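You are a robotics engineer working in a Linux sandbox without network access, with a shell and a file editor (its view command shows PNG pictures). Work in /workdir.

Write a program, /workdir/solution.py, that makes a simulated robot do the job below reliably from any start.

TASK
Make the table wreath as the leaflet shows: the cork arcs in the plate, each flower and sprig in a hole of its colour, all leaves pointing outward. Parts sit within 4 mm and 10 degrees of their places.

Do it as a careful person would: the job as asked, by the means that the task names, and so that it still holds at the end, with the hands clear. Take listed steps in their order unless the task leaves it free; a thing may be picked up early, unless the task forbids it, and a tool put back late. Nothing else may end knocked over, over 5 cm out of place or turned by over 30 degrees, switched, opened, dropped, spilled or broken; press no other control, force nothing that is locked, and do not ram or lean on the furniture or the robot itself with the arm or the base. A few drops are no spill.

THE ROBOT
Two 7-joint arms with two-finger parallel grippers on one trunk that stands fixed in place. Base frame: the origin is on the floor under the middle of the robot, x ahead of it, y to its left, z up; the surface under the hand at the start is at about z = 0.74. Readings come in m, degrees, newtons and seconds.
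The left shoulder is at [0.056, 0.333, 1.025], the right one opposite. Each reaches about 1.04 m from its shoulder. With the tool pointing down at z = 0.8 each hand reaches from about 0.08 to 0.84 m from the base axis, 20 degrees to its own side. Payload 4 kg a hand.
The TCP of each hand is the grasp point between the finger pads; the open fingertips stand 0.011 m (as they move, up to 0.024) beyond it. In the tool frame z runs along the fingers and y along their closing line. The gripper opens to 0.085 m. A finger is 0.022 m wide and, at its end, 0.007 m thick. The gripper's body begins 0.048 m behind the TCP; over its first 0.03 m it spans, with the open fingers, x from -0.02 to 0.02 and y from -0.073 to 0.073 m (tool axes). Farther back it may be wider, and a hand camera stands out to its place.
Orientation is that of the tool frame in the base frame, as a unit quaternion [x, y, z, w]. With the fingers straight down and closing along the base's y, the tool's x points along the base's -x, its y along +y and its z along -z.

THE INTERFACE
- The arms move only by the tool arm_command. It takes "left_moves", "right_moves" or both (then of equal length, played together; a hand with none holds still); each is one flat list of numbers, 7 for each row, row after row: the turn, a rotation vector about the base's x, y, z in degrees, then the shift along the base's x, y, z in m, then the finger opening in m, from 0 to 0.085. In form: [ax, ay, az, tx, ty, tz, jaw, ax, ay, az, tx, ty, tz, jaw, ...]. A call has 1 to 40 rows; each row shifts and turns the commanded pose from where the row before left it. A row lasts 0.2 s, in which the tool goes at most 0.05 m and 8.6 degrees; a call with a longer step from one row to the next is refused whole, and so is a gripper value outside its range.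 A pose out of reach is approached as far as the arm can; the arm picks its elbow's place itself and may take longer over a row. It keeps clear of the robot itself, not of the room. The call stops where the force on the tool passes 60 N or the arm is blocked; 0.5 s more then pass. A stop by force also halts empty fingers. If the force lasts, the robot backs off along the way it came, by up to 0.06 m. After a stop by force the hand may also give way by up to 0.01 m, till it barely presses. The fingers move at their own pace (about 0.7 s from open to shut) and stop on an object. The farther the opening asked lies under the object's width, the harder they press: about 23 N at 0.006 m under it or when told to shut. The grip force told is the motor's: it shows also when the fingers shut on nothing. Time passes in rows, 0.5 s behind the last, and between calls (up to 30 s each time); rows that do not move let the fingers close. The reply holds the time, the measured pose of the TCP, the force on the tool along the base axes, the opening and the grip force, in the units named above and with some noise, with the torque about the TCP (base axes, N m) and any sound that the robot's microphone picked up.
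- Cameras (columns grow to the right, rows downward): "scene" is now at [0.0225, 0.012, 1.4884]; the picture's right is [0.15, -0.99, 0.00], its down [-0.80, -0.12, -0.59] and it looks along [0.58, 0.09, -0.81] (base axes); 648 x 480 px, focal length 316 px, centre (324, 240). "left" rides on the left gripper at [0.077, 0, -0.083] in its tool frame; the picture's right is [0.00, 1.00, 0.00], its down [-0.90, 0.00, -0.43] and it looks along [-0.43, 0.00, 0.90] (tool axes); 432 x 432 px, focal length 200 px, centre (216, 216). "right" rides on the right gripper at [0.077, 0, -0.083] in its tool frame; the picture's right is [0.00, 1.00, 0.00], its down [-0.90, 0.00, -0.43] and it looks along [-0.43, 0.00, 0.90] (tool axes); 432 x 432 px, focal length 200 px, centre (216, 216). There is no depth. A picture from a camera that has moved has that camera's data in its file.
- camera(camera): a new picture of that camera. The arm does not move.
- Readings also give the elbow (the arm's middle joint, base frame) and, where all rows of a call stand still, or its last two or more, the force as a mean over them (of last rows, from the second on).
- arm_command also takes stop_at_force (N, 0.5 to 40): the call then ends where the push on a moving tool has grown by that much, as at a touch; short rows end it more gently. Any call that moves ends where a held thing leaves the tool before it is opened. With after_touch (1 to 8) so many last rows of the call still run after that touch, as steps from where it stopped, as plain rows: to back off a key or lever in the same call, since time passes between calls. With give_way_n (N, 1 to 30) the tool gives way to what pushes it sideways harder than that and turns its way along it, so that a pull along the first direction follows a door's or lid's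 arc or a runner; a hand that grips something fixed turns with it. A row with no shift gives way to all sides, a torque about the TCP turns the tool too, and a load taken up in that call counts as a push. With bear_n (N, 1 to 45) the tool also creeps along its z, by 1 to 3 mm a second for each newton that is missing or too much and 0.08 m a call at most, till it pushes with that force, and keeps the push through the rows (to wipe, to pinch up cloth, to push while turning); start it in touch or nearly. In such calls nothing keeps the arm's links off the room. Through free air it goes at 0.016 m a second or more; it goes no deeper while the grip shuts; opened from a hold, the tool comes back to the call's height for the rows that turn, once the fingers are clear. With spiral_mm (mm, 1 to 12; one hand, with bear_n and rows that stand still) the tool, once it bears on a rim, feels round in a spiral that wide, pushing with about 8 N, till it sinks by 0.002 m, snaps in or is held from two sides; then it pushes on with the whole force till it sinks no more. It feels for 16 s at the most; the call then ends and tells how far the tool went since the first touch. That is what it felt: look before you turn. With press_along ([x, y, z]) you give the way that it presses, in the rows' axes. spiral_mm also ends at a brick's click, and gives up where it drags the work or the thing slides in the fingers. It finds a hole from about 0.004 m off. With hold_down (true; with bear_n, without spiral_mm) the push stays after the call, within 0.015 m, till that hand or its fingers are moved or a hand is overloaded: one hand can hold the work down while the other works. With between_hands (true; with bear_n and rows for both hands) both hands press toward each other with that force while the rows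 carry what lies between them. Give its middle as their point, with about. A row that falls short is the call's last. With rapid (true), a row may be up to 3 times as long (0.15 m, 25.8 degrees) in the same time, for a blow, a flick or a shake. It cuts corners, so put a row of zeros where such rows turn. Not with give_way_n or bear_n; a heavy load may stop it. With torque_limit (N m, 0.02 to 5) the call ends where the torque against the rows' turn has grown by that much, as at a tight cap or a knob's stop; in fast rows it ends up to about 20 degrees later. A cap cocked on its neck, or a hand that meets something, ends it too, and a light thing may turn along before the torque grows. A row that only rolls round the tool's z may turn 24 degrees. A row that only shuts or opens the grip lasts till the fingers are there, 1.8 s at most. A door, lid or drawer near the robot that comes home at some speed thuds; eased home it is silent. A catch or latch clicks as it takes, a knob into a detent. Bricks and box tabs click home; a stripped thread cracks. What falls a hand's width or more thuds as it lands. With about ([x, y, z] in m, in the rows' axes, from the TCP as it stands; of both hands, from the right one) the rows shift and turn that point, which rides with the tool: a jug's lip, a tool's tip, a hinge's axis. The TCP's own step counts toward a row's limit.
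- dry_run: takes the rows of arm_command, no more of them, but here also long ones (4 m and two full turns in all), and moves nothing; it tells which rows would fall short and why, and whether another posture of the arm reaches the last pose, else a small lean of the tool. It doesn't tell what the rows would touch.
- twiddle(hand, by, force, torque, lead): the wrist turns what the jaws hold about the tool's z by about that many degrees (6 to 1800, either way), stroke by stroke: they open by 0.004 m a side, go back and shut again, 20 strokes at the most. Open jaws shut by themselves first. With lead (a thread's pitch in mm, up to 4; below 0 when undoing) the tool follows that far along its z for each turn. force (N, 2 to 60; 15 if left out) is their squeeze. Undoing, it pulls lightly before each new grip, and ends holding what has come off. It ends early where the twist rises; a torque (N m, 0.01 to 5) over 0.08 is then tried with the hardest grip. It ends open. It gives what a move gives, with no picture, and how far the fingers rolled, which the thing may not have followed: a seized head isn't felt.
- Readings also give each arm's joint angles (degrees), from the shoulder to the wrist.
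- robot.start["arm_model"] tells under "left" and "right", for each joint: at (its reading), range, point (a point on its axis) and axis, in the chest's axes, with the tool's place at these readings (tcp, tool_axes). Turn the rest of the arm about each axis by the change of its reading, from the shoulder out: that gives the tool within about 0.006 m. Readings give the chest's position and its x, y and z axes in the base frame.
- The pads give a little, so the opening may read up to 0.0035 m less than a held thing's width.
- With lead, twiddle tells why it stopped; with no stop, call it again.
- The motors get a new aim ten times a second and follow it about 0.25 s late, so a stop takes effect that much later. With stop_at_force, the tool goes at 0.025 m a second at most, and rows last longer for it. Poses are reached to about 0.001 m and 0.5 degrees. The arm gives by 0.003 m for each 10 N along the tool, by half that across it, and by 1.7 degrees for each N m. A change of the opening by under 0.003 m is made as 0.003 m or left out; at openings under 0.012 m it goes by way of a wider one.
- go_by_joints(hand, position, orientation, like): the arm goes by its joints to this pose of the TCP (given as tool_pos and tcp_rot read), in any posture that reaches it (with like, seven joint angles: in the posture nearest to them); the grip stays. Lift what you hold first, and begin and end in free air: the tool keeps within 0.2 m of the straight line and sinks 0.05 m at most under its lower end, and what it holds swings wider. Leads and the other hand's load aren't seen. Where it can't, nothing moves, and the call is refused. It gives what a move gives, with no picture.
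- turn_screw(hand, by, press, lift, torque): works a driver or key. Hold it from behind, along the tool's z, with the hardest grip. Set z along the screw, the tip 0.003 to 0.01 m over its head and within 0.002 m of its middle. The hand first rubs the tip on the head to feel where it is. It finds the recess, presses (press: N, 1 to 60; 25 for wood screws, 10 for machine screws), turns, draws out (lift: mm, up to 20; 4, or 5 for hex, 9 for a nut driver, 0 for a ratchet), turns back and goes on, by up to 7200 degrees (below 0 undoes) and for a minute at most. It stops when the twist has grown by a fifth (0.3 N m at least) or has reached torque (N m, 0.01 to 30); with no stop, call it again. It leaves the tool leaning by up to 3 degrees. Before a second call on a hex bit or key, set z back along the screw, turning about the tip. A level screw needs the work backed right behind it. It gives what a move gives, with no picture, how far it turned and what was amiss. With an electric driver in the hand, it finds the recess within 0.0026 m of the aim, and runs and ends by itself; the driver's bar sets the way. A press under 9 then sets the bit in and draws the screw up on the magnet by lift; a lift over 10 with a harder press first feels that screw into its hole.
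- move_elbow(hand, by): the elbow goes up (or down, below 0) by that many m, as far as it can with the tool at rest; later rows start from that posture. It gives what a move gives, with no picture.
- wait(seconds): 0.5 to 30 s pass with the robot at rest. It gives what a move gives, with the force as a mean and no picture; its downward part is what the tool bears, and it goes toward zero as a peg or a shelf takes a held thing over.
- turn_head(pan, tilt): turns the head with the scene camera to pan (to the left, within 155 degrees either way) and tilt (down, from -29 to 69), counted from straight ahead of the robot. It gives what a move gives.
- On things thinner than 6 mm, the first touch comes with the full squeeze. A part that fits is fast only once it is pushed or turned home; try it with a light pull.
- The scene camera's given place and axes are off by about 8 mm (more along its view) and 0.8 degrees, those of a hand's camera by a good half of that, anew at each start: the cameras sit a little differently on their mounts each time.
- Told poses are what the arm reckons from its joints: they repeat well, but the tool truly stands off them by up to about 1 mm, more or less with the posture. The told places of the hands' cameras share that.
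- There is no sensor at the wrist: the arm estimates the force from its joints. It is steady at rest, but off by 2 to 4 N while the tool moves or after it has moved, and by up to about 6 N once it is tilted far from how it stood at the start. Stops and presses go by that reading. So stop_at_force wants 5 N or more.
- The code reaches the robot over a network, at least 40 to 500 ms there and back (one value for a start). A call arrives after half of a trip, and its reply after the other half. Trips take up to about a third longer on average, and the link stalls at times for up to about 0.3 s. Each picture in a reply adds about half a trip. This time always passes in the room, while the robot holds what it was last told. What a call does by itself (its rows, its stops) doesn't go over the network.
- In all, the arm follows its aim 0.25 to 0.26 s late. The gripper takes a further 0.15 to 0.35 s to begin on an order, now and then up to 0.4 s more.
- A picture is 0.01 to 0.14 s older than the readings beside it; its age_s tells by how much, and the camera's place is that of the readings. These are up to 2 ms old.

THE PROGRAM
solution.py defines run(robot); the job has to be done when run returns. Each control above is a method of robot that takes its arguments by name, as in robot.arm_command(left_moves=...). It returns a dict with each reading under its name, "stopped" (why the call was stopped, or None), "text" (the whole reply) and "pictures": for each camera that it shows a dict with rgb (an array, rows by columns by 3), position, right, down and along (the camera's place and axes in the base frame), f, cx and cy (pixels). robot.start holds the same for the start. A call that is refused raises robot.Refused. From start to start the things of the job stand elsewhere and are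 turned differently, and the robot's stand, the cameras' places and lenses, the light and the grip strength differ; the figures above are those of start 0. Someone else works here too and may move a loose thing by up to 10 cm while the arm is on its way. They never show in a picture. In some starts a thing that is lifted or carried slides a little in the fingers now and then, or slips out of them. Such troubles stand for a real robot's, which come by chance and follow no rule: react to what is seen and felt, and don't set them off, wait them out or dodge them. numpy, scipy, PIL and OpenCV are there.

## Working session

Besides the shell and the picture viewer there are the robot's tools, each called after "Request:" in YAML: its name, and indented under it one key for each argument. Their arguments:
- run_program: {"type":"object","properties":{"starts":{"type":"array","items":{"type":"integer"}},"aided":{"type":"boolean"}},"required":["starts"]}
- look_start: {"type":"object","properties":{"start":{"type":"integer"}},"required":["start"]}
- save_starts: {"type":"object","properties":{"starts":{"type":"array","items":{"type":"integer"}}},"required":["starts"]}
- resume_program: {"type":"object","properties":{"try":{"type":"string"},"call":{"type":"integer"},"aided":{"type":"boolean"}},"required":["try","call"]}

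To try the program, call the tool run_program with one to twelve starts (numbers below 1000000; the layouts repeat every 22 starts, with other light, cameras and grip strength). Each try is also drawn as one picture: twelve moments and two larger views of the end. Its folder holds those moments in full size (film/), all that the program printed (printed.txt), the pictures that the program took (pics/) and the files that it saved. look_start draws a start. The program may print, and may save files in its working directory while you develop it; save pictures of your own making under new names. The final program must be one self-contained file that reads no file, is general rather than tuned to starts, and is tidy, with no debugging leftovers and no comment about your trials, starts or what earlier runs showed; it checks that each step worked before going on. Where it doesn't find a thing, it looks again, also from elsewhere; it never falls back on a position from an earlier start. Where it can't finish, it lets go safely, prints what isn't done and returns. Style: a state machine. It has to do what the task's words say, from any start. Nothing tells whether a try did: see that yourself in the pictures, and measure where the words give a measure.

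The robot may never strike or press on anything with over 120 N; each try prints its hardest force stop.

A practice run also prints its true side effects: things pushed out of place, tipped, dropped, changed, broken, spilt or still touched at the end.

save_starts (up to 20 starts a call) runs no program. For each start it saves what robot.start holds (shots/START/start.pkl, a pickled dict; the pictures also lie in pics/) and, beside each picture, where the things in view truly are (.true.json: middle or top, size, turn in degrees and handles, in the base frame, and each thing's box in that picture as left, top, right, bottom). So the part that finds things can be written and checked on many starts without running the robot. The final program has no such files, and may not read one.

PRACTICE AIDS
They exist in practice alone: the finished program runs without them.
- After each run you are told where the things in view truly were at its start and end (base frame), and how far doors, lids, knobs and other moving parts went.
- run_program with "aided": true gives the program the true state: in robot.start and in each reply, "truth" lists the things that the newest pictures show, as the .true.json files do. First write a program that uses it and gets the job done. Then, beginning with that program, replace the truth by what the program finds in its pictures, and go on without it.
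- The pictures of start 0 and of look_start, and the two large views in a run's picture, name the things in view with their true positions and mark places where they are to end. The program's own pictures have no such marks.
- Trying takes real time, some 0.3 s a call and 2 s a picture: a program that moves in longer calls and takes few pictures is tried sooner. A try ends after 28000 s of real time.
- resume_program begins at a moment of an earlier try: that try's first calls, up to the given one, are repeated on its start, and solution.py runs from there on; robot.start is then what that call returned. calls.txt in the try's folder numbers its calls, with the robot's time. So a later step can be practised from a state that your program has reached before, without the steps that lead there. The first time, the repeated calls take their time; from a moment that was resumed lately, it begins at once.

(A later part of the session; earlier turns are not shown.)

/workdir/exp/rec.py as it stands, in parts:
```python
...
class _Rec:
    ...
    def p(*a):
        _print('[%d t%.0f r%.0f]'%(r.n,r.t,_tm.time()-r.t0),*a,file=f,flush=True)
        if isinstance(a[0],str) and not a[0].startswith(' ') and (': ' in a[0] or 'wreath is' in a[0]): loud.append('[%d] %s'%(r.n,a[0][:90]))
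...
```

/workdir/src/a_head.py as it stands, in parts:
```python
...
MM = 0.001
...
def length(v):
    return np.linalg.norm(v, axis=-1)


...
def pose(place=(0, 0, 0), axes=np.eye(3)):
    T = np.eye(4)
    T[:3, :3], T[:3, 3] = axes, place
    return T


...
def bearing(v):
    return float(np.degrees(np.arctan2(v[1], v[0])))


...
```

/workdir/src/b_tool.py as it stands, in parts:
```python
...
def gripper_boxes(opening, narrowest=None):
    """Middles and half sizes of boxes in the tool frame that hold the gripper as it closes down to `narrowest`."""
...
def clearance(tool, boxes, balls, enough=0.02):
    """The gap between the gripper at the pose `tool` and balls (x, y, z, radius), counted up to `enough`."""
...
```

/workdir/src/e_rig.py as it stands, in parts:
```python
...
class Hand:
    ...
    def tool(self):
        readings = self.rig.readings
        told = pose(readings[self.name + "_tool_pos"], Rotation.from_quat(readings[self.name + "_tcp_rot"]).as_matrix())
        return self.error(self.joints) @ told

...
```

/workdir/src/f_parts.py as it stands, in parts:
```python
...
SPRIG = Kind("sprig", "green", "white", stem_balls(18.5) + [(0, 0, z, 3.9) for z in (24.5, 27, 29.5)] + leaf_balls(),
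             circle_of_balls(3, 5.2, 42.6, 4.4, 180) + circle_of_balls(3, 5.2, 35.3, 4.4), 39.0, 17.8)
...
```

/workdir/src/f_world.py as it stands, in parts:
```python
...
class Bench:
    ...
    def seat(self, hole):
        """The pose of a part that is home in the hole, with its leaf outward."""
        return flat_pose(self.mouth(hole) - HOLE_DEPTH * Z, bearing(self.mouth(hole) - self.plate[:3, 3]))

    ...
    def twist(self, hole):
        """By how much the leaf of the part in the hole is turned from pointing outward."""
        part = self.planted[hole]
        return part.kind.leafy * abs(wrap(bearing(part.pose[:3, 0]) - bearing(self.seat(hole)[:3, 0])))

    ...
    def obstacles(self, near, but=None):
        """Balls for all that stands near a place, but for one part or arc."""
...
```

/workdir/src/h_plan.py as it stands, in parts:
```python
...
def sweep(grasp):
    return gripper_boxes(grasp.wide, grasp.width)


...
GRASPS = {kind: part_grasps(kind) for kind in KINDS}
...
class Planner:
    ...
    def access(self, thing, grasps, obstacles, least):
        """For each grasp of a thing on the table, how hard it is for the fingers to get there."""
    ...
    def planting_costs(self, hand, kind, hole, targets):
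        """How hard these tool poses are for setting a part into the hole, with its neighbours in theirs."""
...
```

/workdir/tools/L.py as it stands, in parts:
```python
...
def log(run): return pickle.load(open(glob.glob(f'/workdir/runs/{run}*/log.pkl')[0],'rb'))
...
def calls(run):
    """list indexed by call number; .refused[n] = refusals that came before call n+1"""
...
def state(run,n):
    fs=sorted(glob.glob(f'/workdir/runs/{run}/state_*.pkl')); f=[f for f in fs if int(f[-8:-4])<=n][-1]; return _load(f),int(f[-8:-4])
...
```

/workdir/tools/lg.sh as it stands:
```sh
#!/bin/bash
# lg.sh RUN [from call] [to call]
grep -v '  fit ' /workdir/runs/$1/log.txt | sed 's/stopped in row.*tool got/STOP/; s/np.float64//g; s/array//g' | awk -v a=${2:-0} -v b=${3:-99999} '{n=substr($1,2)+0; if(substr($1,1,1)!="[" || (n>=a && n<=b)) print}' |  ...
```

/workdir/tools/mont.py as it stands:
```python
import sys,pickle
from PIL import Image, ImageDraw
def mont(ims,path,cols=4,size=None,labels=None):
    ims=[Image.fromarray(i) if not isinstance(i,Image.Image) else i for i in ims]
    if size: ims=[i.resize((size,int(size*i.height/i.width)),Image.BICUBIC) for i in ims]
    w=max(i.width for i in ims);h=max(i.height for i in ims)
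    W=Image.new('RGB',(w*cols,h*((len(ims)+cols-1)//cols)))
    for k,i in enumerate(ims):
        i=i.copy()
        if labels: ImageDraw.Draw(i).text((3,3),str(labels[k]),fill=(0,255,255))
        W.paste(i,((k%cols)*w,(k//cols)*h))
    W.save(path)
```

View /workdir/tmp/a.png

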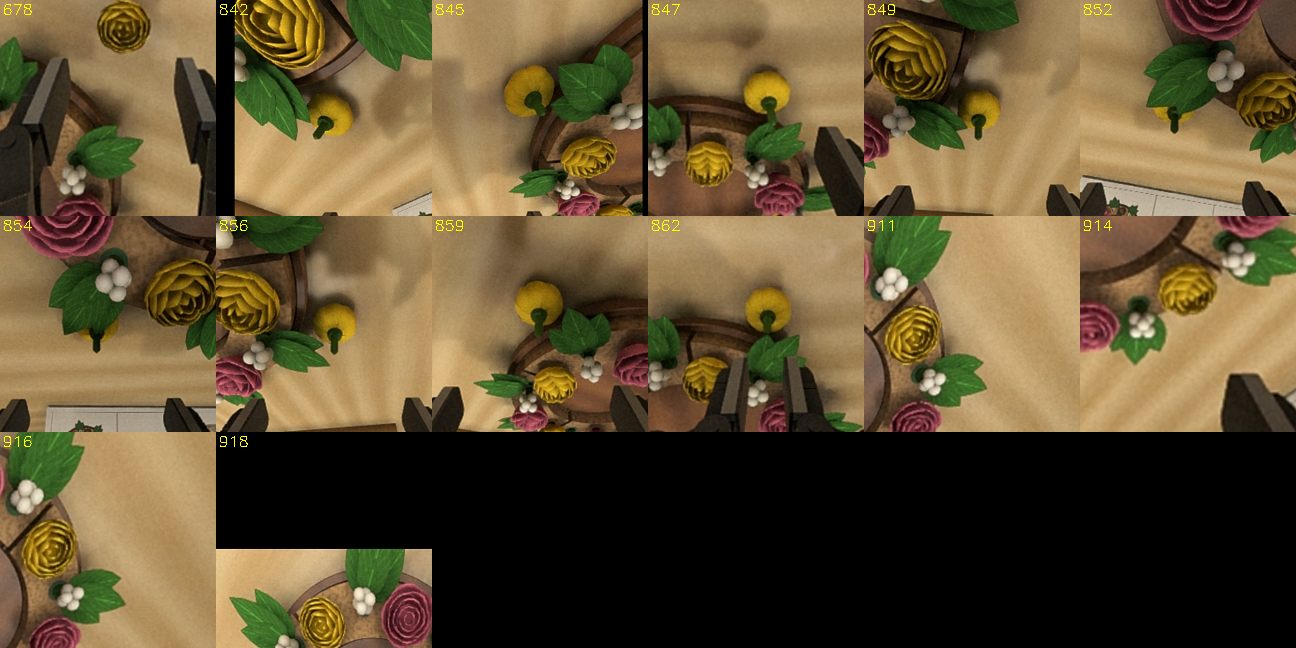

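```bash
cd /workdir; cat > tmp/t.py <<'E'
import sys; sys.path.insert(0,'tools')
from L import *
C=calls('018_start1')
for i in range(677,690):
    n,kw,o=C[i]; m=kw.get('right_moves') or kw.get('left_moves'); h='right' if 'right_moves' in kw else 'left'
    print(i,n,h,m and (len(m)//7,round(m[-1],4)),o.get(h+'_tool_pos'),o.get(h+'_opening'),o.get(h+'_grasp_force'),[(t['centre'],t['tilt']) for t in o.get('truth') or [] if 'butter' in t['name'] and t['centre'][0]>0.6 and abs(t['centre'][1]+0.06)<0.1 and t['centre'][2]<0.777])
print(C[682][2]['left_tcp_rot'],C[682][2]['right_tcp_rot'])
# all light grips: tilt change during squeeze
import glob
for run in sorted(glob.glob('runs/018_start*')):
    C=calls(run[5:]); out=[]
    for l in open(run+'/log.txt'):
        if 'gripped crown' in l and float(l.split()[6])<16:
            n=int(l.split()[0][1:]); kw=C[n][1]; h='right' if 'right_moves' in kw else 'left'; p=np.array(C[n][2][h+'_tool_pos'])
            if p[2]>0.83: continue
            seq=[]
            for i in range(n-5,n+1):
                ts=[t for t in C[i][2].get('truth') or [] if 'paper' in t['name'] and length(np.array(t['centre'])-p)<0.05]
                seq.append(ts[0]['tilt'] if ts else -1)
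            out.append(seq)
    print(run[9:],' '.join(','.join(map(str,s[1:])) for s in out))
E
python3 tmp/t.py; W=150 tools/lg.sh 018_start1 670 679 | grep pick
```

```text
677 go_by_joints left None [0.3398, 0.5001, 1.0002] 0.0851 0.1 [([0.696, -0.048, 0.765], 0)]
678 camera left None None None None [([0.696, -0.048, 0.765], 0)]
679 arm_command right (2, 0.0493) [0.6845, -0.0533, 0.8233] 0.0502 0.0 [([0.696, -0.048, 0.765], 0)]
680 arm_command right (7, 0.0493) [0.6925, -0.0484, 0.7904] 0.0502 0.1 [([0.696, -0.048, 0.765], 0)]
681 arm_command right (1, 0.0493) [0.6926, -0.0485, 0.7909] 0.0502 0.0 [([0.696, -0.048, 0.765], 0)]
682 arm_command right (1, 0.0493) [0.6925, -0.0486, 0.7897] 0.0502 0.1 [([0.696, -0.048, 0.765], 0)]
683 arm_command right (1, 0.0493) [0.6933, -0.0485, 0.7896] 0.0502 0.1 [([0.696, -0.048, 0.765], 0)]
684 arm_command right (3, 0.0343) [0.6932, -0.0485, 0.7895] 0.0441 0.2 [([0.694, -0.049, 0.765], 7)]
685 arm_command right (3, 0.0316) [0.6932, -0.0485, 0.7895] 0.0315 0.0 [([0.637, -0.08, 0.765], 180)]
686 arm_command right (3, 0.0288) [0.6932, -0.0485, 0.7895] 0.0289 0.0 [([0.637, -0.08, 0.765], 180)]
687 arm_command right (3, 0.026) [0.6932, -0.0485, 0.7895] 0.0255 0.1 [([0.637, -0.08, 0.765], 180)]
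688 arm_command right (3, 0.0233) [0.6932, -0.0485, 0.7895] 0.0228 0.0 [([0.637, -0.08, 0.765], 180)]
689 arm_command right (3, 0.0493) [0.6932, -0.0485, 0.7895] 0.0498 0.1 [([0.637, -0.08, 0.765], 180)]
[1.0, -0.001, 0.001, 0.0] [0.958, 0.254, 0.127, -0.032]
start1 0,1,1,1,1 0,0,0,0,0 0,0,0,0,0 0,0,0,0,0 7,-1,-1,-1,-1 0,2,2,2,2 0,2,2,2,2 0,0,0,0,0
start11 0,0,0,3,3 0,0,0,1,1 0,0,0,0,0 0,0,0,0,0 0,0,0,0,0 0,0,1,1,1 0,0,0,1,1
start12 0,0,0,0,0 0,0,0,1,1 0,0,2,2,2 0,0,1,1,1 0,0,0,0,0 0,0,0,0,0 0,0,0,2,2 0,0,0,0,0
start13 0,0,0,1,1 0,0,0,1,1 0,0,0,1,1 0,0,0,1,1 0,0,0,0,0 0,0,0,0,0
start15 0,0,1,1,1 0,0,0,0,0 0,0,0,1,1 0,0,2,2,2 0,0,1,1,1 0,0,3,3,3 0,0,1,1,1 0,0,0,0,0
start16 0,0,1,1,1 0,0,0,2,2 0,0,0,3,3 0,0,1,1,1 0,0,0,0,0 0,0,3,3,3 0,0,0,0,0 0,0,0,0,0
start17 0,0,0,0,0 0,0,0,0,0 0,0,0,1,1 0,0,0,3,3 0,0,0,1,1 0,0,0,0,0 0,0,0,1,1
start2 0,0,1,1,1 0,0,1,1,1 0,0,1,1,1 0,0,1,1,1 0,0,0,0,0 0,0,0,0,0 0,0,1,1,1 0,0,0,0,0
start4 0,0,0,3,3 0,0,0,1,1
start6 0,0,0,0,0 0,0,0,2,2 0,0,0,1,1 0,0,0,2,2 0,0,0,1,1 0,0,0,0,0 0,0,1,1,1 0,0,7,8,8
start8 0,0,0,0,0 0,0,0,0,0 0,0,0,0,0 0,0,0,0,0 90,90,90,90,90 0,0,1,1,1 0,0,0,0,0 0,0,1,1,1
start9 0,0,0,1,1 0,0,0,1,1 0,0,0,1,1 0,0,0,1,1 0,0,0,1,1 0,0,0,0,0 0,0,0,1,1 0,0,0,0,0
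[674 t1567 r1515]   pick right crown 15 1.1 access [0.2] [  7.  56. -37.  65.  36.  54. -15.]
```

```bash
cd /workdir; cat > tmp/t.py <<'E'
import sys; sys.path.insert(0,'tools')
from L import *
j,k=state('018_start1',919); print(k,j.awry)
p=j.planner; hole=(3,2); part=j.bench.planted[hole]; print(j.bench.twist(hole),[(x.kind.name,x.middle) for x in j.bench.loose_parts])
grasps=[g for g in GRASPS[SPRIG] if g.family=='crown' and abs(g.lean)<=30]
acc=p.access(part.pose,grasps,j.bench.obstacles(part.middle,but=part),-MM)
targets=[j.bench.seat(hole)@g.tool for g in grasps]
pc={h.name:p.planting_costs(h,SPRIG,hole,targets) for h in j.hands}
obs=j.bench.obstacles(part.middle,but=part)
for g,a,l,r,T in zip(grasps,acc,pc['left'],pc['right'],targets):
    if g.lean in (0,15): print(round(bearing(g.tool[:3,1])),g.lean,round(a,1),round(l,1),round(r,1),round(clearance(part.pose@g.tool,sweep(g),obs)/MM,1),round(clearance(T,gripper_boxes(0.0268,0.0178),obs)/MM,1))
E
python3 tmp/t.py
```

```text
918 [(3, 2)]
24.215192530486206 []
15 0 0.4 inf inf 4.2 -1.1
15 15 1.2 inf inf 3.0 -2.6
45 0 inf inf inf -4.7 -8.0
45 15 inf inf inf -6.0 -8.0
75 0 inf inf inf -10.4 -7.6
75 15 inf inf inf -10.9 -7.6
105 0 inf inf inf -10.5 -6.5
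105 15 inf inf inf -9.4 -6.3
135 0 inf inf inf -6.7 -7.0
135 15 inf inf inf -7.1 -7.3
165 0 inf inf inf -6.6 0.8
165 15 inf inf inf -7.6 0.3
-165 0 0.4 inf inf 4.2 -1.1
-165 15 0.7 inf inf 3.8 -0.8
-135 0 inf inf inf -4.7 -8.0
-135 15 inf inf inf -4.2 -8.0
-105 0 inf inf inf -10.4 -7.6
-105 15 inf inf inf -9.2 -7.6
-75 0 inf inf inf -10.5 -6.5
-75 15 inf inf inf -10.6 -6.5
-45 0 inf inf inf -6.7 -7.0
-45 15 inf inf inf -7.1 -5.3
-15 0 inf inf inf -6.6 0.8
-15 15 inf inf inf -4.6 0.2
```

```bash
cd /workdir && wc -l src/* && cat tools/build.sh && cat src/z_job.py
```

```text
    95 src/a_head.py
    71 src/b_kin.py
    63 src/b_tool.py
   132 src/c_vision.py
   202 src/d_bench.py
   207 src/e_rig.py
   420 src/f_parts.py
   185 src/f_world.py
   118 src/g_travel.py
   261 src/h_plan.py
   570 src/z_job.py
  2324 total
#!/bin/bash
# build.sh dev ["python statements: _LIMIT=..; _RESUME=('run',call); _STOP='expr'"] | build.sh (final: DEV lines stripped)
cd /workdir
if [ "$1" = dev ]; then cat src/[a-z]_*.py exp/rec.py > solution.py; [ -n "$2" ] && echo "$2" >> solution.py
else cat src/[a-z]_*.py | grep -v '# DEV$' > solution.py; fi
python3 -m py_compile solution.py && wc -l solution.py

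# ---------------------------------------------------------------- the job

# Where each hand looks in a survey: x, y outward from the plate, and the view's azimuth (outward) and elevation.
SURVEY = ((0.70, 0.12, 0, 60), (0.76, 0.36, 30, 58), (0.56, 0.45, 60, 66), (0.52, 0.24, 110, 66),
          (0.36, 0.38, 150, 72), (0.48, 0.26, 200, 66), (0.34, 0.08, 240, 72))
# How each hand looks at the wreath: azimuth, elevation and distance.
MEASURING_VIEWS = ((220, 68, 0.26), (140, 76, 0.17), (60, 66, 0.24), (-30, 56, 0.18), (-90, 28, 0.24))
REVIEWING_VIEWS = ((60, 68, 0.24), (150, 72, 0.24), (230, 68, 0.24))
# Where an arc is aimed, try by try, in its own frame: outward it has more room between the dividers.
ARC_AIMS = MM * np.array([(1.0, 0, 0), (1.3, 1.7, 0), (1.3, -1.7, 0), (2.3, 0, 0), (-0.4, 0, 0)])
STEM_AIMS = np.array([0 * X, *(1.4 * MM * heading(np.arange(0, 720, 144.0)))])
MOST_SETBACKS = 60


def fit_held_arc(view, tool, guess):
    """A held arc's pose in the tool frame from its rings, or None."""
    arc = tool @ guess
    rings = measure_rings(view, arc)
    if len(rings) < 3:
        near = [found for found in find_arcs(view, arc[2, 3]) if same_arc(found, arc)]
        rings = measure_rings(view, near[0]) if near else rings
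    if len(rings) < 2:
        return None
    pixels = view.project(np.array(list(rings.values())))[0]
    spread = np.array([5 * MM, 3 * MM, 2 * MM, 0.01, 0.08, 0.04])

    def slid(x):
        return pose((x * spread)[:3], Rotation.from_rotvec((x * spread)[3:]).as_matrix()) @ guess

    def residuals(x):
        return np.append((view.project(apply(tool @ slid(x), HOLES[list(rings)]))[0] - pixels) / 0.25, x)

    return slid(least_squares(residuals, np.zeros(6)).x)


class Job:
    """The state machine.  Each state is a method that does one step, checks it and returns the next state."""

    def __init__(self, robot):
        self.rig, self.bench = Rig(robot), Bench()
        self.pilot = Pilot(self.bench)
        self.planner = Planner(self.rig, self.bench, self.pilot)
        self.hands = list(self.rig.hands.values())
        self.held, self.slot, self.own_view = None, None, None
        self.surveys, self.setbacks, self.tries_with_held = 0, 0, 0
        self.survey_due, self.wreath_measured = True, False
        self.reviewed, self.adjustments, self.awry = set(), Counter(), []
        self.trouble_spots = []

    def run(self):
        state = self.choose
        while state:
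            _state(self, state)  # DEV
            try:
                state = state()
            except (Setback, self.rig.robot.Refused, np.linalg.LinAlgError) as setback:
                print(f"{state.__name__}: {setback}")
                self.setbacks += 1
                state = None if state == self.finish else self.recover if self.setbacks < MOST_SETBACKS else self.finish
        self.report()

    # ---- helpers

    def take_turn(self, hand):
        self.pilot.rest(hand.other)
        return hand

    def hold(self, held):
        self.held = held
        for hand in self.hands:
            hand.load = np.zeros((0, 4))
        if held:
            held.hand.load = moved_balls(held.pose, held.kind.balls if held.kind else arc_balls())

    @staticmethod
    def grips(hand, grasp):
        """Whether the hand holds a thing by that grasp; a light grip that has slackened is made good first."""
        if grasp.light and hand.force < 0.7 * LIGHT_GRIP:
            hand.squeeze(grasp.width)
        return hand.force > 4 and 0.35 * grasp.width < hand.opening < grasp.width + 5 * MM

    def check_hold(self):
        if not self.grips(self.held.hand, self.held.grasp):
            raise Setback("the thing has left the fingers")

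    def troubles_at(self, place):
        return sum(length((place - spot)[:2]) < 0.035 for spot in self.trouble_spots)

    def least_gap(self, place):
        """The room that the fingers must have there: less each time that taking a thing has failed."""
        return MM * (0.5 - 1.5 * min(self.troubles_at(place) - 1, 4))

    def wait_over(self, move):
        self.take_turn(move.hand).grip(move.grasp.wide)
        self.pilot.travel(move.hand, move.posture)
        return self.pilot.look(move.hand)

    def close_on(self, move, target):
        """Brings the open fingers round a thing and shuts them; draws back where that goes wrong."""
        hand, grasp = move.hand, move.grasp
        if hand.line(drawn_back(target, 0.035), step=0.025) and hand.line(target, step=5 * MM, stop_at_force=9):
            hand.settle(target, 0.6 * MM)
            if grasp.light:
                hand.squeeze(grasp.width)
            else:
                hand.grip(0)
            print("  gripped", grasp.family, hand.opening, hand.force, np.round(difference(hand.tool, target)[0] / MM, 1))  # DEV
            if self.grips(hand, grasp):
                return
            hand.grip(max(grasp.wide, hand.opening + 6 * MM))
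        self.planner.failed.append(target)
        self.pilot.rise(hand, 0.035)
        raise Setback(f"the fingers did not get round the {grasp.family}")

    def let_go(self, spare=8 * MM, back=0.03):
        hand = self.held.hand
        hand.grip(hand.opening + spare)
        self.hold(None)
        self.pilot.rise(hand, back)

    @staticmethod
    def press_down(hand, target, beyond):
        """Lowers the hand gently to the target and a little beyond; tells how far over it something bore it."""
        hand.line(shifted(target, -beyond * Z), step=1.5 * MM, stop_at_force=6)
        return hand.tool[2, 3] - target[2, 3]

    def views_of_wreath(self, hands, angles):
        views = []
        for hand in hands:
            self.take_turn(hand)
            views += [self.pilot.look_along(hand, self.bench.plate[:3, 3], distance, elevation, hand.side * azimuth)
                      for azimuth, elevation, distance in angles]
        for view in views:
            view.blank(self.bench.leaflet)
        return views

    def spot_from_afar(self):
        """Roughly where the plate is, by the head's camera, which looks round if need be."""
        pan, tilt = self.rig.readings["head pan, tilt"]
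        for aside in (0, 25, -25):
            if aside:
                self.rig.readings = self.rig.robot.turn_head(pan=pan + aside, tilt=tilt)
            view = self.rig.look("scene")
            plate = spot_plate([view])
            if plate is not None:
                return view, plate
        raise Setback("no plate in sight")

    def find_plate_again(self, hand):
        """Locates the plate afresh with a free hand, after it has not been where it was."""
        self.take_turn(hand)
        self.pilot.rest(hand)
        plate = self.spot_from_afar()[1]
        self.bench.locate_plate(self.pilot.look_round(hand, plate, 0.25, 70, 3))

    # ---- states

    def choose(self):
        """Picks the next step in the leaflet's order."""
        bench = self.bench
        if self.survey_due:
            return self.survey
        if len(bench.seated_arcs) < 4:
            return self.fetch_arc
        if not self.wreath_measured:
            return self.measure_wreath
        for kind in KINDS:
            if bench.free_holes(kind):
                return self.fetch_part
            if kind not in self.reviewed and kind is not ROSE:
                return self.review
        return self.finish

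    def survey(self):
        """Looks over the whole table, each time from somewhat other places."""
        bench, pilot, first = self.bench, self.pilot, not self.rig.sightings
        for hand in self.hands:
            pilot.rest(hand)
        scene, plate = self.spot_from_afar()
        if first and (leaflet := find_leaflet([scene], plate)) is not None:
            bench.leaflet = leaflet_balls(leaflet)
        shift = 0.04 * heading(137.5 * self.surveys) * min(self.surveys, 1)
        self.surveys += 1
        views = []
        for hand in self.hands:
            self.take_turn(hand)
            views += [pilot.look_along(hand, shift + (x, plate[1] + hand.side * y, TABLE), 0.35, elevation,
                                       hand.side * azimuth) for x, y, azimuth, elevation in SURVEY]
        if first:
            self.rig.calibrate(views, TABLE + ARC_HEIGHT)
        if (leaflet := find_leaflet(views, plate)) is not None:
            bench.leaflet = leaflet_balls(leaflet)
        for view in views:
            view.blank(bench.leaflet)
        bench.racks = find_racks(views) or bench.racks
        bench.locate_plate(views)
        bench.loose_arcs = bench.locate_arcs(views) if len(bench.seated_arcs) < 4 else []
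        bench.draw_relief()
        bench.locate_parts(views, np.array([np.mean(SEARCH_X), bench.plate[1, 3], TABLE]), (0.4, 0.59))
        bench.find_leads(views)
        print("  survey", bench.plate[:2, 3], bearing(bench.plate[:3, 0]), len(bench.loose_arcs), len(bench.racks), [sum(p.kind is k for p in bench.loose_parts) for k in KINDS])  # DEV
        self.survey_due = False
        return self.choose

    def fetch_arc(self):
        bench, planner = self.bench, self.planner
        if not bench.loose_arcs:
            self.survey_due = True
            raise Setback("no loose arc is known")
        far_first = sorted(range(4), key=lambda slot: -apply(bench.slot(slot), ARC_MIDDLE)[0])
        slots = [slot for slot in far_first[:2 if len(bench.seated_arcs) < 2 else 4] if slot not in bench.seated_arcs]
        arc, self.slot, move = planner.arc_move(bench.loose_arcs, slots, MM * (0.5 - min(self.setbacks, 5)))
        hand = self.take_turn(move.hand)
        views = self.pilot.look_round(hand, apply(arc, ARC_MIDDLE), 0.18, 62, 3)
        for view in views:
            view.block(apply(bench.plate, PLATE_RADIUS * heading(np.arange(0, 360, 15.0))))
        self.rig.calibrate(views, TABLE + ARC_HEIGHT)
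        print("  mount", hand.name, (self.rig.mounts[hand.name][:3, 3] / MM).round(1))  # DEV
        view = self.wait_over(move)
        bench.loose_arcs = [other for other in bench.loose_arcs if other is not arc]
        seen = refit_arc([view], arc)
        if seen is None or not same_arc(seen, arc, 6 * MM):
            self.survey_due = True
            raise Setback("the arc is not where it was")
        self.survey_due = True
        self.close_on(move, seen @ move.grasp.tool)
        self.survey_due, self.tries_with_held = False, 0
        self.hold(Held(hand, None, move.grasp, inverse(hand.tool) @ seen))
        bench.draw_relief()
        self.pilot.rise(hand)
        self.check_hold()
        return self.seat_arc

    def seat_arc(self):
        """Measures the held arc and the plate in one picture, and lowers the arc into its quarter."""
        bench, held, hand = self.bench, self.held, self.take_turn(self.held.hand)
        hover = (-0.07, 0, 0.076) + min(self.tries_with_held, 1) * (0.03 * heading(137.5 * self.tries_with_held) + 0.02 * Z)
        self.pilot.go(hand, [bench.slot(self.slot) @ pose(hover + k * 0.02 * X) @ inverse(held.pose) for k in (0, 1, -1)],
                      np.array([0, 3, 3]))
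        self.check_hold()
        view = self.pilot.look(hand)
        in_hand = fit_held_arc(view, hand.tool, held.pose)
        if in_hand is None:
            raise Setback("the held arc's rings don't show")
        self.hold(held._replace(pose=in_hand))
        for piece in apply(hand.tool @ in_hand, ARC_PIECES):
            view.block(piece)
        before = bench.plate
        try:
            bench.locate_plate([view])
        except Setback:
            self.find_plate_again(hand.other)
            raise
        print("  arc in hand", np.round(difference(held.pose, in_hand)[0] / MM, 1), difference(held.pose, in_hand)[1].round(1), "plate", bench.plate[:2, 3], bearing(bench.plate[:3, 0]))  # DEV
        if length(difference(before, bench.plate)[0]) > 0.01:
            raise Setback("the plate was not where it had been")
        hand.line(shifted(bench.slot(self.slot) @ inverse(in_hand), 0.06 * Z))
        for aim in ARC_AIMS:
            target = bench.slot(self.slot) @ pose(aim) @ inverse(in_hand)
            hand.settle(shifted(target, 0.012 * Z))
            over = self.press_down(hand, target, 2 * MM)
            print("  arc over", round(over / MM, 1), self.rig.readings["stopped"])  # DEV
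            if over < 2 * MM:
                break
            hand.line(shifted(target, 0.014 * Z))
            if (in_hand := fit_held_arc(self.pilot.look(hand), hand.tool, in_hand)) is None:
                raise Setback("the arc has slid in the fingers")
        else:
            raise Setback("the arc does not go into its place")
        self.let_go()
        return self.check_arc

    def check_arc(self):
        bench, slot = self.bench, self.bench.slot(self.slot)
        hand = min(self.hands, key=lambda one: length(one.tool[:3, 3] - slot[:3, 3]))
        hand.grip(OPEN)
        self.survey_due = True
        arc = refit_arc([self.pilot.look(hand)], slot)
        print("  arc seated", None if arc is None else (apply(inverse(slot) @ arc, HOLES[[0, 3]]) - HOLES[[0, 3]])[:, :2].ravel().round(4) / MM)  # DEV
        if arc is None or length(apply(arc, HOLES) - apply(slot, HOLES)).max() > 3 * MM:
            raise Setback("the arc does not sit in its place")
        self.survey_due = False
        bench.seated_arcs[self.slot] = arc
        bench.draw_relief()
        return self.choose

    def measure_wreath(self):
        """Measures the holes with both hands, which also ties the hands' calibrations together."""
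        bench = self.bench
        views = self.views_of_wreath(self.hands, MEASURING_VIEWS)
        self.rig.calibrate(views, CORK_TOP)
        bench.locate_plate(views)
        arcs = {slot: refit_arc(views, arc) for slot, arc in bench.seated_arcs.items()}
        bench.seated_arcs = {slot: arc for slot, arc in arcs.items() if arc is not None}
        print("  wreath", bench.plate[:2, 3], bearing(bench.plate[:3, 0]), [(hand.joint_offsets.round(2), (self.rig.mounts[hand.name][:3, 3] / MM).round(1)) for hand in self.hands])  # DEV
        if len(bench.seated_arcs) < 4:
            self.survey_due = True
            raise Setback("an arc is not in its place")
        bench.draw_relief()
        self.wreath_measured = True
        return self.choose

    def fetch_part(self):
        bench, kind = self.bench, next(kind for kind in KINDS if self.bench.free_holes(kind))
        known = [part for part in bench.loose_parts if part.kind is kind]
        if not known:
            known = [lead for lead in bench.leads if lead.kind is kind][:1]
            bench.leads = [lead for lead in bench.leads if not any(lead is other for other in known)]
        if not known:
            self.survey_due = True
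            raise Setback(f"no loose {kind.name} is known")
        wanted = min(known, key=lambda part: self.troubles_at(part.middle) + length(part.middle - bench.plate[:3, 3]))
        looks = 2 + min(self.troubles_at(wanted.middle), 1)
        self.trouble_spots.append(wanted.middle)
        views = self.pilot.look_round(self.take_turn(self.planner.hand_for(wanted.middle)), wanted.centre, 0.16, 55, looks)
        bench.locate_parts(views, wanted.middle, (0.05, 0.05))
        near = [part for part in bench.loose_parts if part.kind is kind and length(part.middle - wanted.middle) < 0.05]
        if not near:
            raise Setback(f"the {kind.name} is not where it was")
        part = min(near, key=lambda part: length(part.middle - wanted.middle))
        move = self.planner.part_move(part, self.least_gap(wanted.middle))
        last = Silhouette(self.wait_over(move), kind, part.middle)
        seen = Fitter([last] + silhouettes_of(views, kind, part.middle), bench).refine(part.pose)
        fit = Fitter([last], bench).judge(seen)
        print("  part", kind.name, part.middle.round(4), round(part.tilt), np.round(fit[1:], 2), np.round(difference(part.pose, seen)[0] / MM, 1), difference(part.pose, seen)[1].round(1))  # DEV
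        _show("part", [last] + silhouettes_of(views, kind, part.middle), seen)  # DEV
        if fit.seen < max(0.3, 1.25 * fit.missed) or length(Part(kind, seen).balls - part.balls).max() > 7 * MM:
            raise Setback(f"the {kind.name} does not lie as it seemed to")
        self.close_on(move, seen @ move.grasp.tool)
        bench.loose_parts = [other for other in bench.loose_parts if other is not part]
        self.hold(Held(move.hand, kind, move.grasp, inverse(move.hand.tool) @ seen))
        self.tries_with_held = 0
        self.pilot.rise(move.hand)
        self.check_hold()
        self.trouble_spots = [spot for spot in self.trouble_spots if length(spot - wanted.middle) > 0.02]
        return self.carry

    def carry(self):
        """Decides what to do with the thing in the hand."""
        self.check_hold()
        self.tries_with_held += 1
        if self.tries_with_held > 8:
            return self.put_down
        if not self.held.kind:
            return self.seat_arc
        return self.inspect if self.planner.planting(self.held) else self.hand_over

    def refit_held(self, sights):
        """Fits the held part anew to views, out of which the other parts are taken first."""
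        held = self.held
        for view, _ in sights:
            for part in [*self.bench.loose_parts, *self.bench.planted.values()]:
                if part.kind.leafy or part.kind is held.kind:
                    view.blank(part.balls)
        _held(self, sights)  # DEV
        self.hold(held._replace(pose=fit_held_part(sights, held.kind, held.pose, held.grasp)))

    def hand_over(self):
        giver, kind = self.take_turn(self.held.hand), self.held.kind
        posture, spun, move = self.planner.handover(self.held)
        self.hold(self.held._replace(pose=spun))
        taker = move.hand
        self.pilot.travel(giver, posture)
        self.check_hold()
        taker.grip(move.grasp.wide)
        self.pilot.travel(taker, move.posture)
        self.refit_held([(self.rig.look(hand.name), giver.tool) for hand in (taker, giver)])
        if length(moved_balls(spun, kind.balls) - giver.load).max() > 7 * MM:
            return self.carry
        part = giver.tool @ self.held.pose
        self.close_on(move, part @ move.grasp.tool)
        giver.grip(giver.opening + 0.011)
        self.hold(Held(taker, kind, move.grasp, inverse(taker.tool) @ part))
        giver.line(drawn_back(giver.aim, 0.04), drawn_back(giver.aim, 0.1), step=0.02)
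        return self.carry

    def inspect(self):
        """Has the other hand look at the stem from three sides, to know how the part sits in the fingers."""
        held, station = self.held, self.planner.station + 0.04 * Z
        hand, watcher = held.hand, held.hand.other
        seat = self.planner.planting(held)[1]
        yaws = np.arange(-180, 180, 15)
        stands = [pose(station - held.kind.middle, turn(Z, yaw) @ seat[:3, :3]) @ inverse(held.pose) for yaw in yaws]
        if length(hand.tool[:3, 3] - station) > 0.1:
            self.take_turn(hand)
        self.pilot.aim_camera(watcher, station - 0.02 * Z, 0.18 + 0.02 * (self.tries_with_held % 3 == 0), 0,
                              lambda azimuth: abs(wrap(azimuth + watcher.side * 95)) / 15)
        sights, taken = [], []
        for liked in (180, 90, 0):
            crowding = sum(np.maximum(90 - np.abs(wrap(yaws - yaw)), 0) / 5 for yaw in taken)
            taken.append(yaws[self.pilot.go(hand, stands, np.abs(np.abs(yaws) - liked) / 60 + crowding)])
            sights.append((self.rig.look(watcher.name), hand.tool))
        print("  yaws", taken)  # DEV
        self.check_hold()
        self.own_view = self.rig.look(hand.name)
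        self.refit_held(sights + [(self.own_view, hand.tool)])
        return self.plant if self.planner.planting(self.held) else self.carry

    def slide_since(self, earlier, view):
        return picture_shift(earlier, view, apply(self.held.hand.tool, self.held.hand.load[:, :3]))

    def plant(self):
        bench, held, hand = self.bench, self.held, self.take_turn(self.held.hand)
        hole, seat = self.planner.planting(held)
        target = seat @ inverse(held.pose)
        self.pilot.go(hand, [shifted(target, (HOVER + HOLE_DEPTH) * Z)])
        self.check_hold()
        view = self.rig.look(hand.name)
        if self.slide_since(self.own_view, view) > 1.0 * MM:
            raise Setback(f"the {held.kind.name} has slid in the fingers")
        offsets = bench.ring_offsets([view])
        near = [offset for other, offset in offsets.items() if length(bench.mouth(other) - bench.mouth(hole)) < 0.08]
        print("  rings", hole, len(offsets), len(near), None if hole not in offsets else (offsets[hole][:2] / MM).round(1), near and (np.median(near, 0)[:2] / MM).round(1))  # DEV
        offset = offsets.get(hole, np.median(near, 0) if near else None)
        if offset is None or length(offset) > 3.5 * MM:
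            before = bench.mouth(hole)
            self.find_plate_again(hand.other)
            if length(bench.mouth(hole) - before) > 2 * MM:
                raise Setback("the plate was not where it had been")
            self.take_turn(hand)
            self.pilot.go(hand, [shifted(target, (HOVER + HOLE_DEPTH) * Z)])
            offset = bench.mouth(hole) - before
        else:
            bench.shift_arc(hole[0], offset)
        for aim in STEM_AIMS:
            seated = shifted(target, offset + aim)
            hand.settle(shifted(seated, (HOLE_DEPTH + 4 * MM) * Z))
            over = self.press_down(hand, seated, 1.5 * MM)
            slide = self.slide_since(view, self.rig.look(hand.name))
            print("  over", round(over / MM, 1), self.rig.readings["stopped"], "slide", round(slide / MM, 1), "lateral", (difference(hand.tool, seated)[0] / MM).round(1), (aim / MM).round(1))  # DEV
            self.check_hold()
            if over < 12 * MM or slide > 1.0 * MM:
                break
            hand.line(shifted(seated, (HOLE_DEPTH + 5 * MM) * Z))
        if over > 12 * MM or slide > 3.5 * MM:
            raise Setback(f"the {held.kind.name} did not go into its hole")
        self.let_go()
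        bench.planted[hole] = Part(held.kind, bench.seat(hole))
        self.slot = hole
        if over > 1.5 * MM:
            self.tamp(hand, hole)
        return self.check_planted

    def tamp(self, hand, hole):
        """Presses a part home with the shut fingers."""
        top = self.bench.mouth(hole) + (self.bench.planted[hole].kind.height - HOLE_DEPTH + tip_reach(0)) * Z
        targets = [pose(top, turn(Z, yaw) @ DOWN) for yaw in range(0, 360, 30)]
        hand.grip(0)
        target = targets[self.pilot.go(hand, [shifted(T, 0.03 * Z) for T in targets])]
        hand.line(shifted(target, 0.016 * Z))
        over = self.press_down(hand, target, 3 * MM)
        print("  tamped", round(over / MM, 1))  # DEV
        self.pilot.rise(hand)

    def examine(self, views, hole):
        """The part in the hole as the views show it, or None where it is not there."""
        bench, kind = self.bench, self.bench.planted[hole].kind
        seat = bench.seat(hole)
        silhouettes = silhouettes_of(views, kind, apply(seat, kind.middle))
        if not silhouettes:
            return None
        guesses = [seat @ pose(axes=turn(Z, yaw)) for yaw in range(0, 360, 10 if kind.leafy else 360)]
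        fit = Fitter(silhouettes, bench).best(guesses, 1)
        part = Part(kind, fit.pose)
        off = part.middle - apply(seat, kind.middle)
        if len(silhouettes) == 1:
            off = np.cross(off, unit(silhouettes[0].view.eye - part.middle))
        print("  examine", hole, kind.name, np.round(fit[2:4], 2), (off / MM).round(1), round(wrap(bearing(part.pose[:3, 0]) - bearing(seat[:3, 0])), 1), round(part.tilt, 1), _truth(part.centre, bench))  # DEV
        _show("exam%d%d" % hole, silhouettes, fit.pose)  # DEV
        return part if fit.seen > 0.35 and fit.missed < 0.25 and length(off[:2]) < 7 * MM and off[2] < 0.014 else None

    def check_planted(self):
        hole, mouth = self.slot, self.bench.mouth(self.slot)
        hand = min(self.hands, key=lambda one: length(one.tool[:3, 3] - mouth))
        hand.grip(OPEN)
        if not (self.examine([self.pilot.look(hand)], hole)
                or self.examine(self.pilot.look_round(hand, mouth, 0.17, 62), hole)):
            self.survey_due = True
            raise Setback(f"the {self.bench.planted.pop(hole).kind.name} does not stand in its hole")
        return self.choose

    def review(self):
        """Looks at all that is planted, and lists what is missing, stands proud or is turned."""
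        bench = self.bench
        views = self.views_of_wreath(self.hands, REVIEWING_VIEWS)
        bench.locate_plate(views)
        final = not any(bench.free_holes(kind) for kind in KINDS)
        self.awry = []
        for hole in list(bench.planted):
            part = self.examine(views, hole)
            if part:
                bench.planted[hole] = part
                if bench.stands_proud(hole) or bench.twist(hole) > (6.5 if final else 4.5):
                    self.awry.append(hole)
            else:
                self.survey_due = True
                del bench.planted[hole]
        if any(self.adjustments[hole] < 2 for hole in self.awry):
            return self.adjust
        if not self.survey_due:
            self.reviewed.add(BUTTERCUP if final else SPRIG)
        return self.choose

    def adjust(self):
        """Presses home each part that stands proud, and turns each sprig whose leaf is off."""
        bench = self.bench
        for hole in [hole for hole in self.awry if self.adjustments[hole] < 2]:
            self.adjustments[hole] += 1
            if bench.stands_proud(hole):
                self.tamp(self.take_turn(self.planner.hand_for(bench.mouth(hole))), hole)
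                continue
            move = self.planner.adjusting_move(hole)
            self.wait_over(move)
            self.close_on(move, move.target)
            mouth, spin = bench.mouth(hole), bearing(bench.seat(hole)[:3, 0]) - bearing(bench.planted[hole].pose[:3, 0])
            move.hand.settle(flat_pose(mouth, spin) @ pose(-mouth) @ move.target)
            move.hand.grip(move.hand.opening + 8 * MM)
            self.pilot.rise(move.hand, 0.03)
            bench.planted[hole] = Part(SPRIG, bench.seat(hole))
        return self.choose

    def put_down(self):
        """Lays the held thing on the freest spot of the table beside the plate."""
        bench, hand = self.bench, self.take_turn(self.held.hand)
        spots = [bench.plate[:3, 3] + (dx, side * dy, TABLE - CORK_TOP)
                 for dx in (0, 0.05, 0.1) for dy in (0.18, 0.2) for side in (-1, 1)]
        targets, costs = [], []
        for spot, yaw in itertools.product(spots, range(0, 360, 45)):
            T = pose(spot, turn(Z, yaw) @ DOWN @ turn(Y, 0 if self.held.kind else -self.held.grasp.lean))
            load = moved_balls(T, hand.load)
            T = shifted(T, (FLIGHT + 5 * MM - min(headroom(T, hand.boxes), (load[:, 2] - load[:, 3]).min() - TABLE)) * Z)
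            gaps = cKDTree(bench.obstacles(spot)[:, :2]).query(load[:, :2])[0] - load[:, 3]
            targets.append(T)
            costs.append(200 * max(0.03 - gaps.min(), 0))
        self.pilot.go(hand, targets, np.array(costs))
        self.press_down(hand, shifted(hand.tool, -(FLIGHT + 4 * MM) * Z), 0.0)
        self.let_go(0.014)
        self.survey_due = True
        return self.choose

    def recover(self):
        """Gets the hands clear after a setback, and goes on with what is still held."""
        if self.held and not self.grips(self.held.hand, self.held.grasp):
            self.held.hand.grip(self.held.grasp.wide)
            self.hold(None)
            self.survey_due = True
        for hand in self.hands:
            self.pilot.rise(hand)
        return self.carry if self.held else self.choose

    def finish(self):
        if self.held:
            self.put_down()
        for hand in self.hands:
            self.pilot.rise(hand)
            self.pilot.rest(hand)

    def report(self):
        bench = self.bench
        missing = {"arc": 4 - len(bench.seated_arcs)}
        for kind in KINDS:
            missing[kind.name] = 4 * HOLE_COLOURS.count(kind.hole) - sum(p.kind is kind for p in bench.planted.values())
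        undone = [f"{count} {name}(s) not in place" for name, count in missing.items() if count]
        undone += [f"{len(self.awry)} part(s) awry"] if self.awry else []
        print("Not done: " + ", ".join(undone) if undone else "The wreath is made.")


def run(robot):
    Job(robot).run()
```

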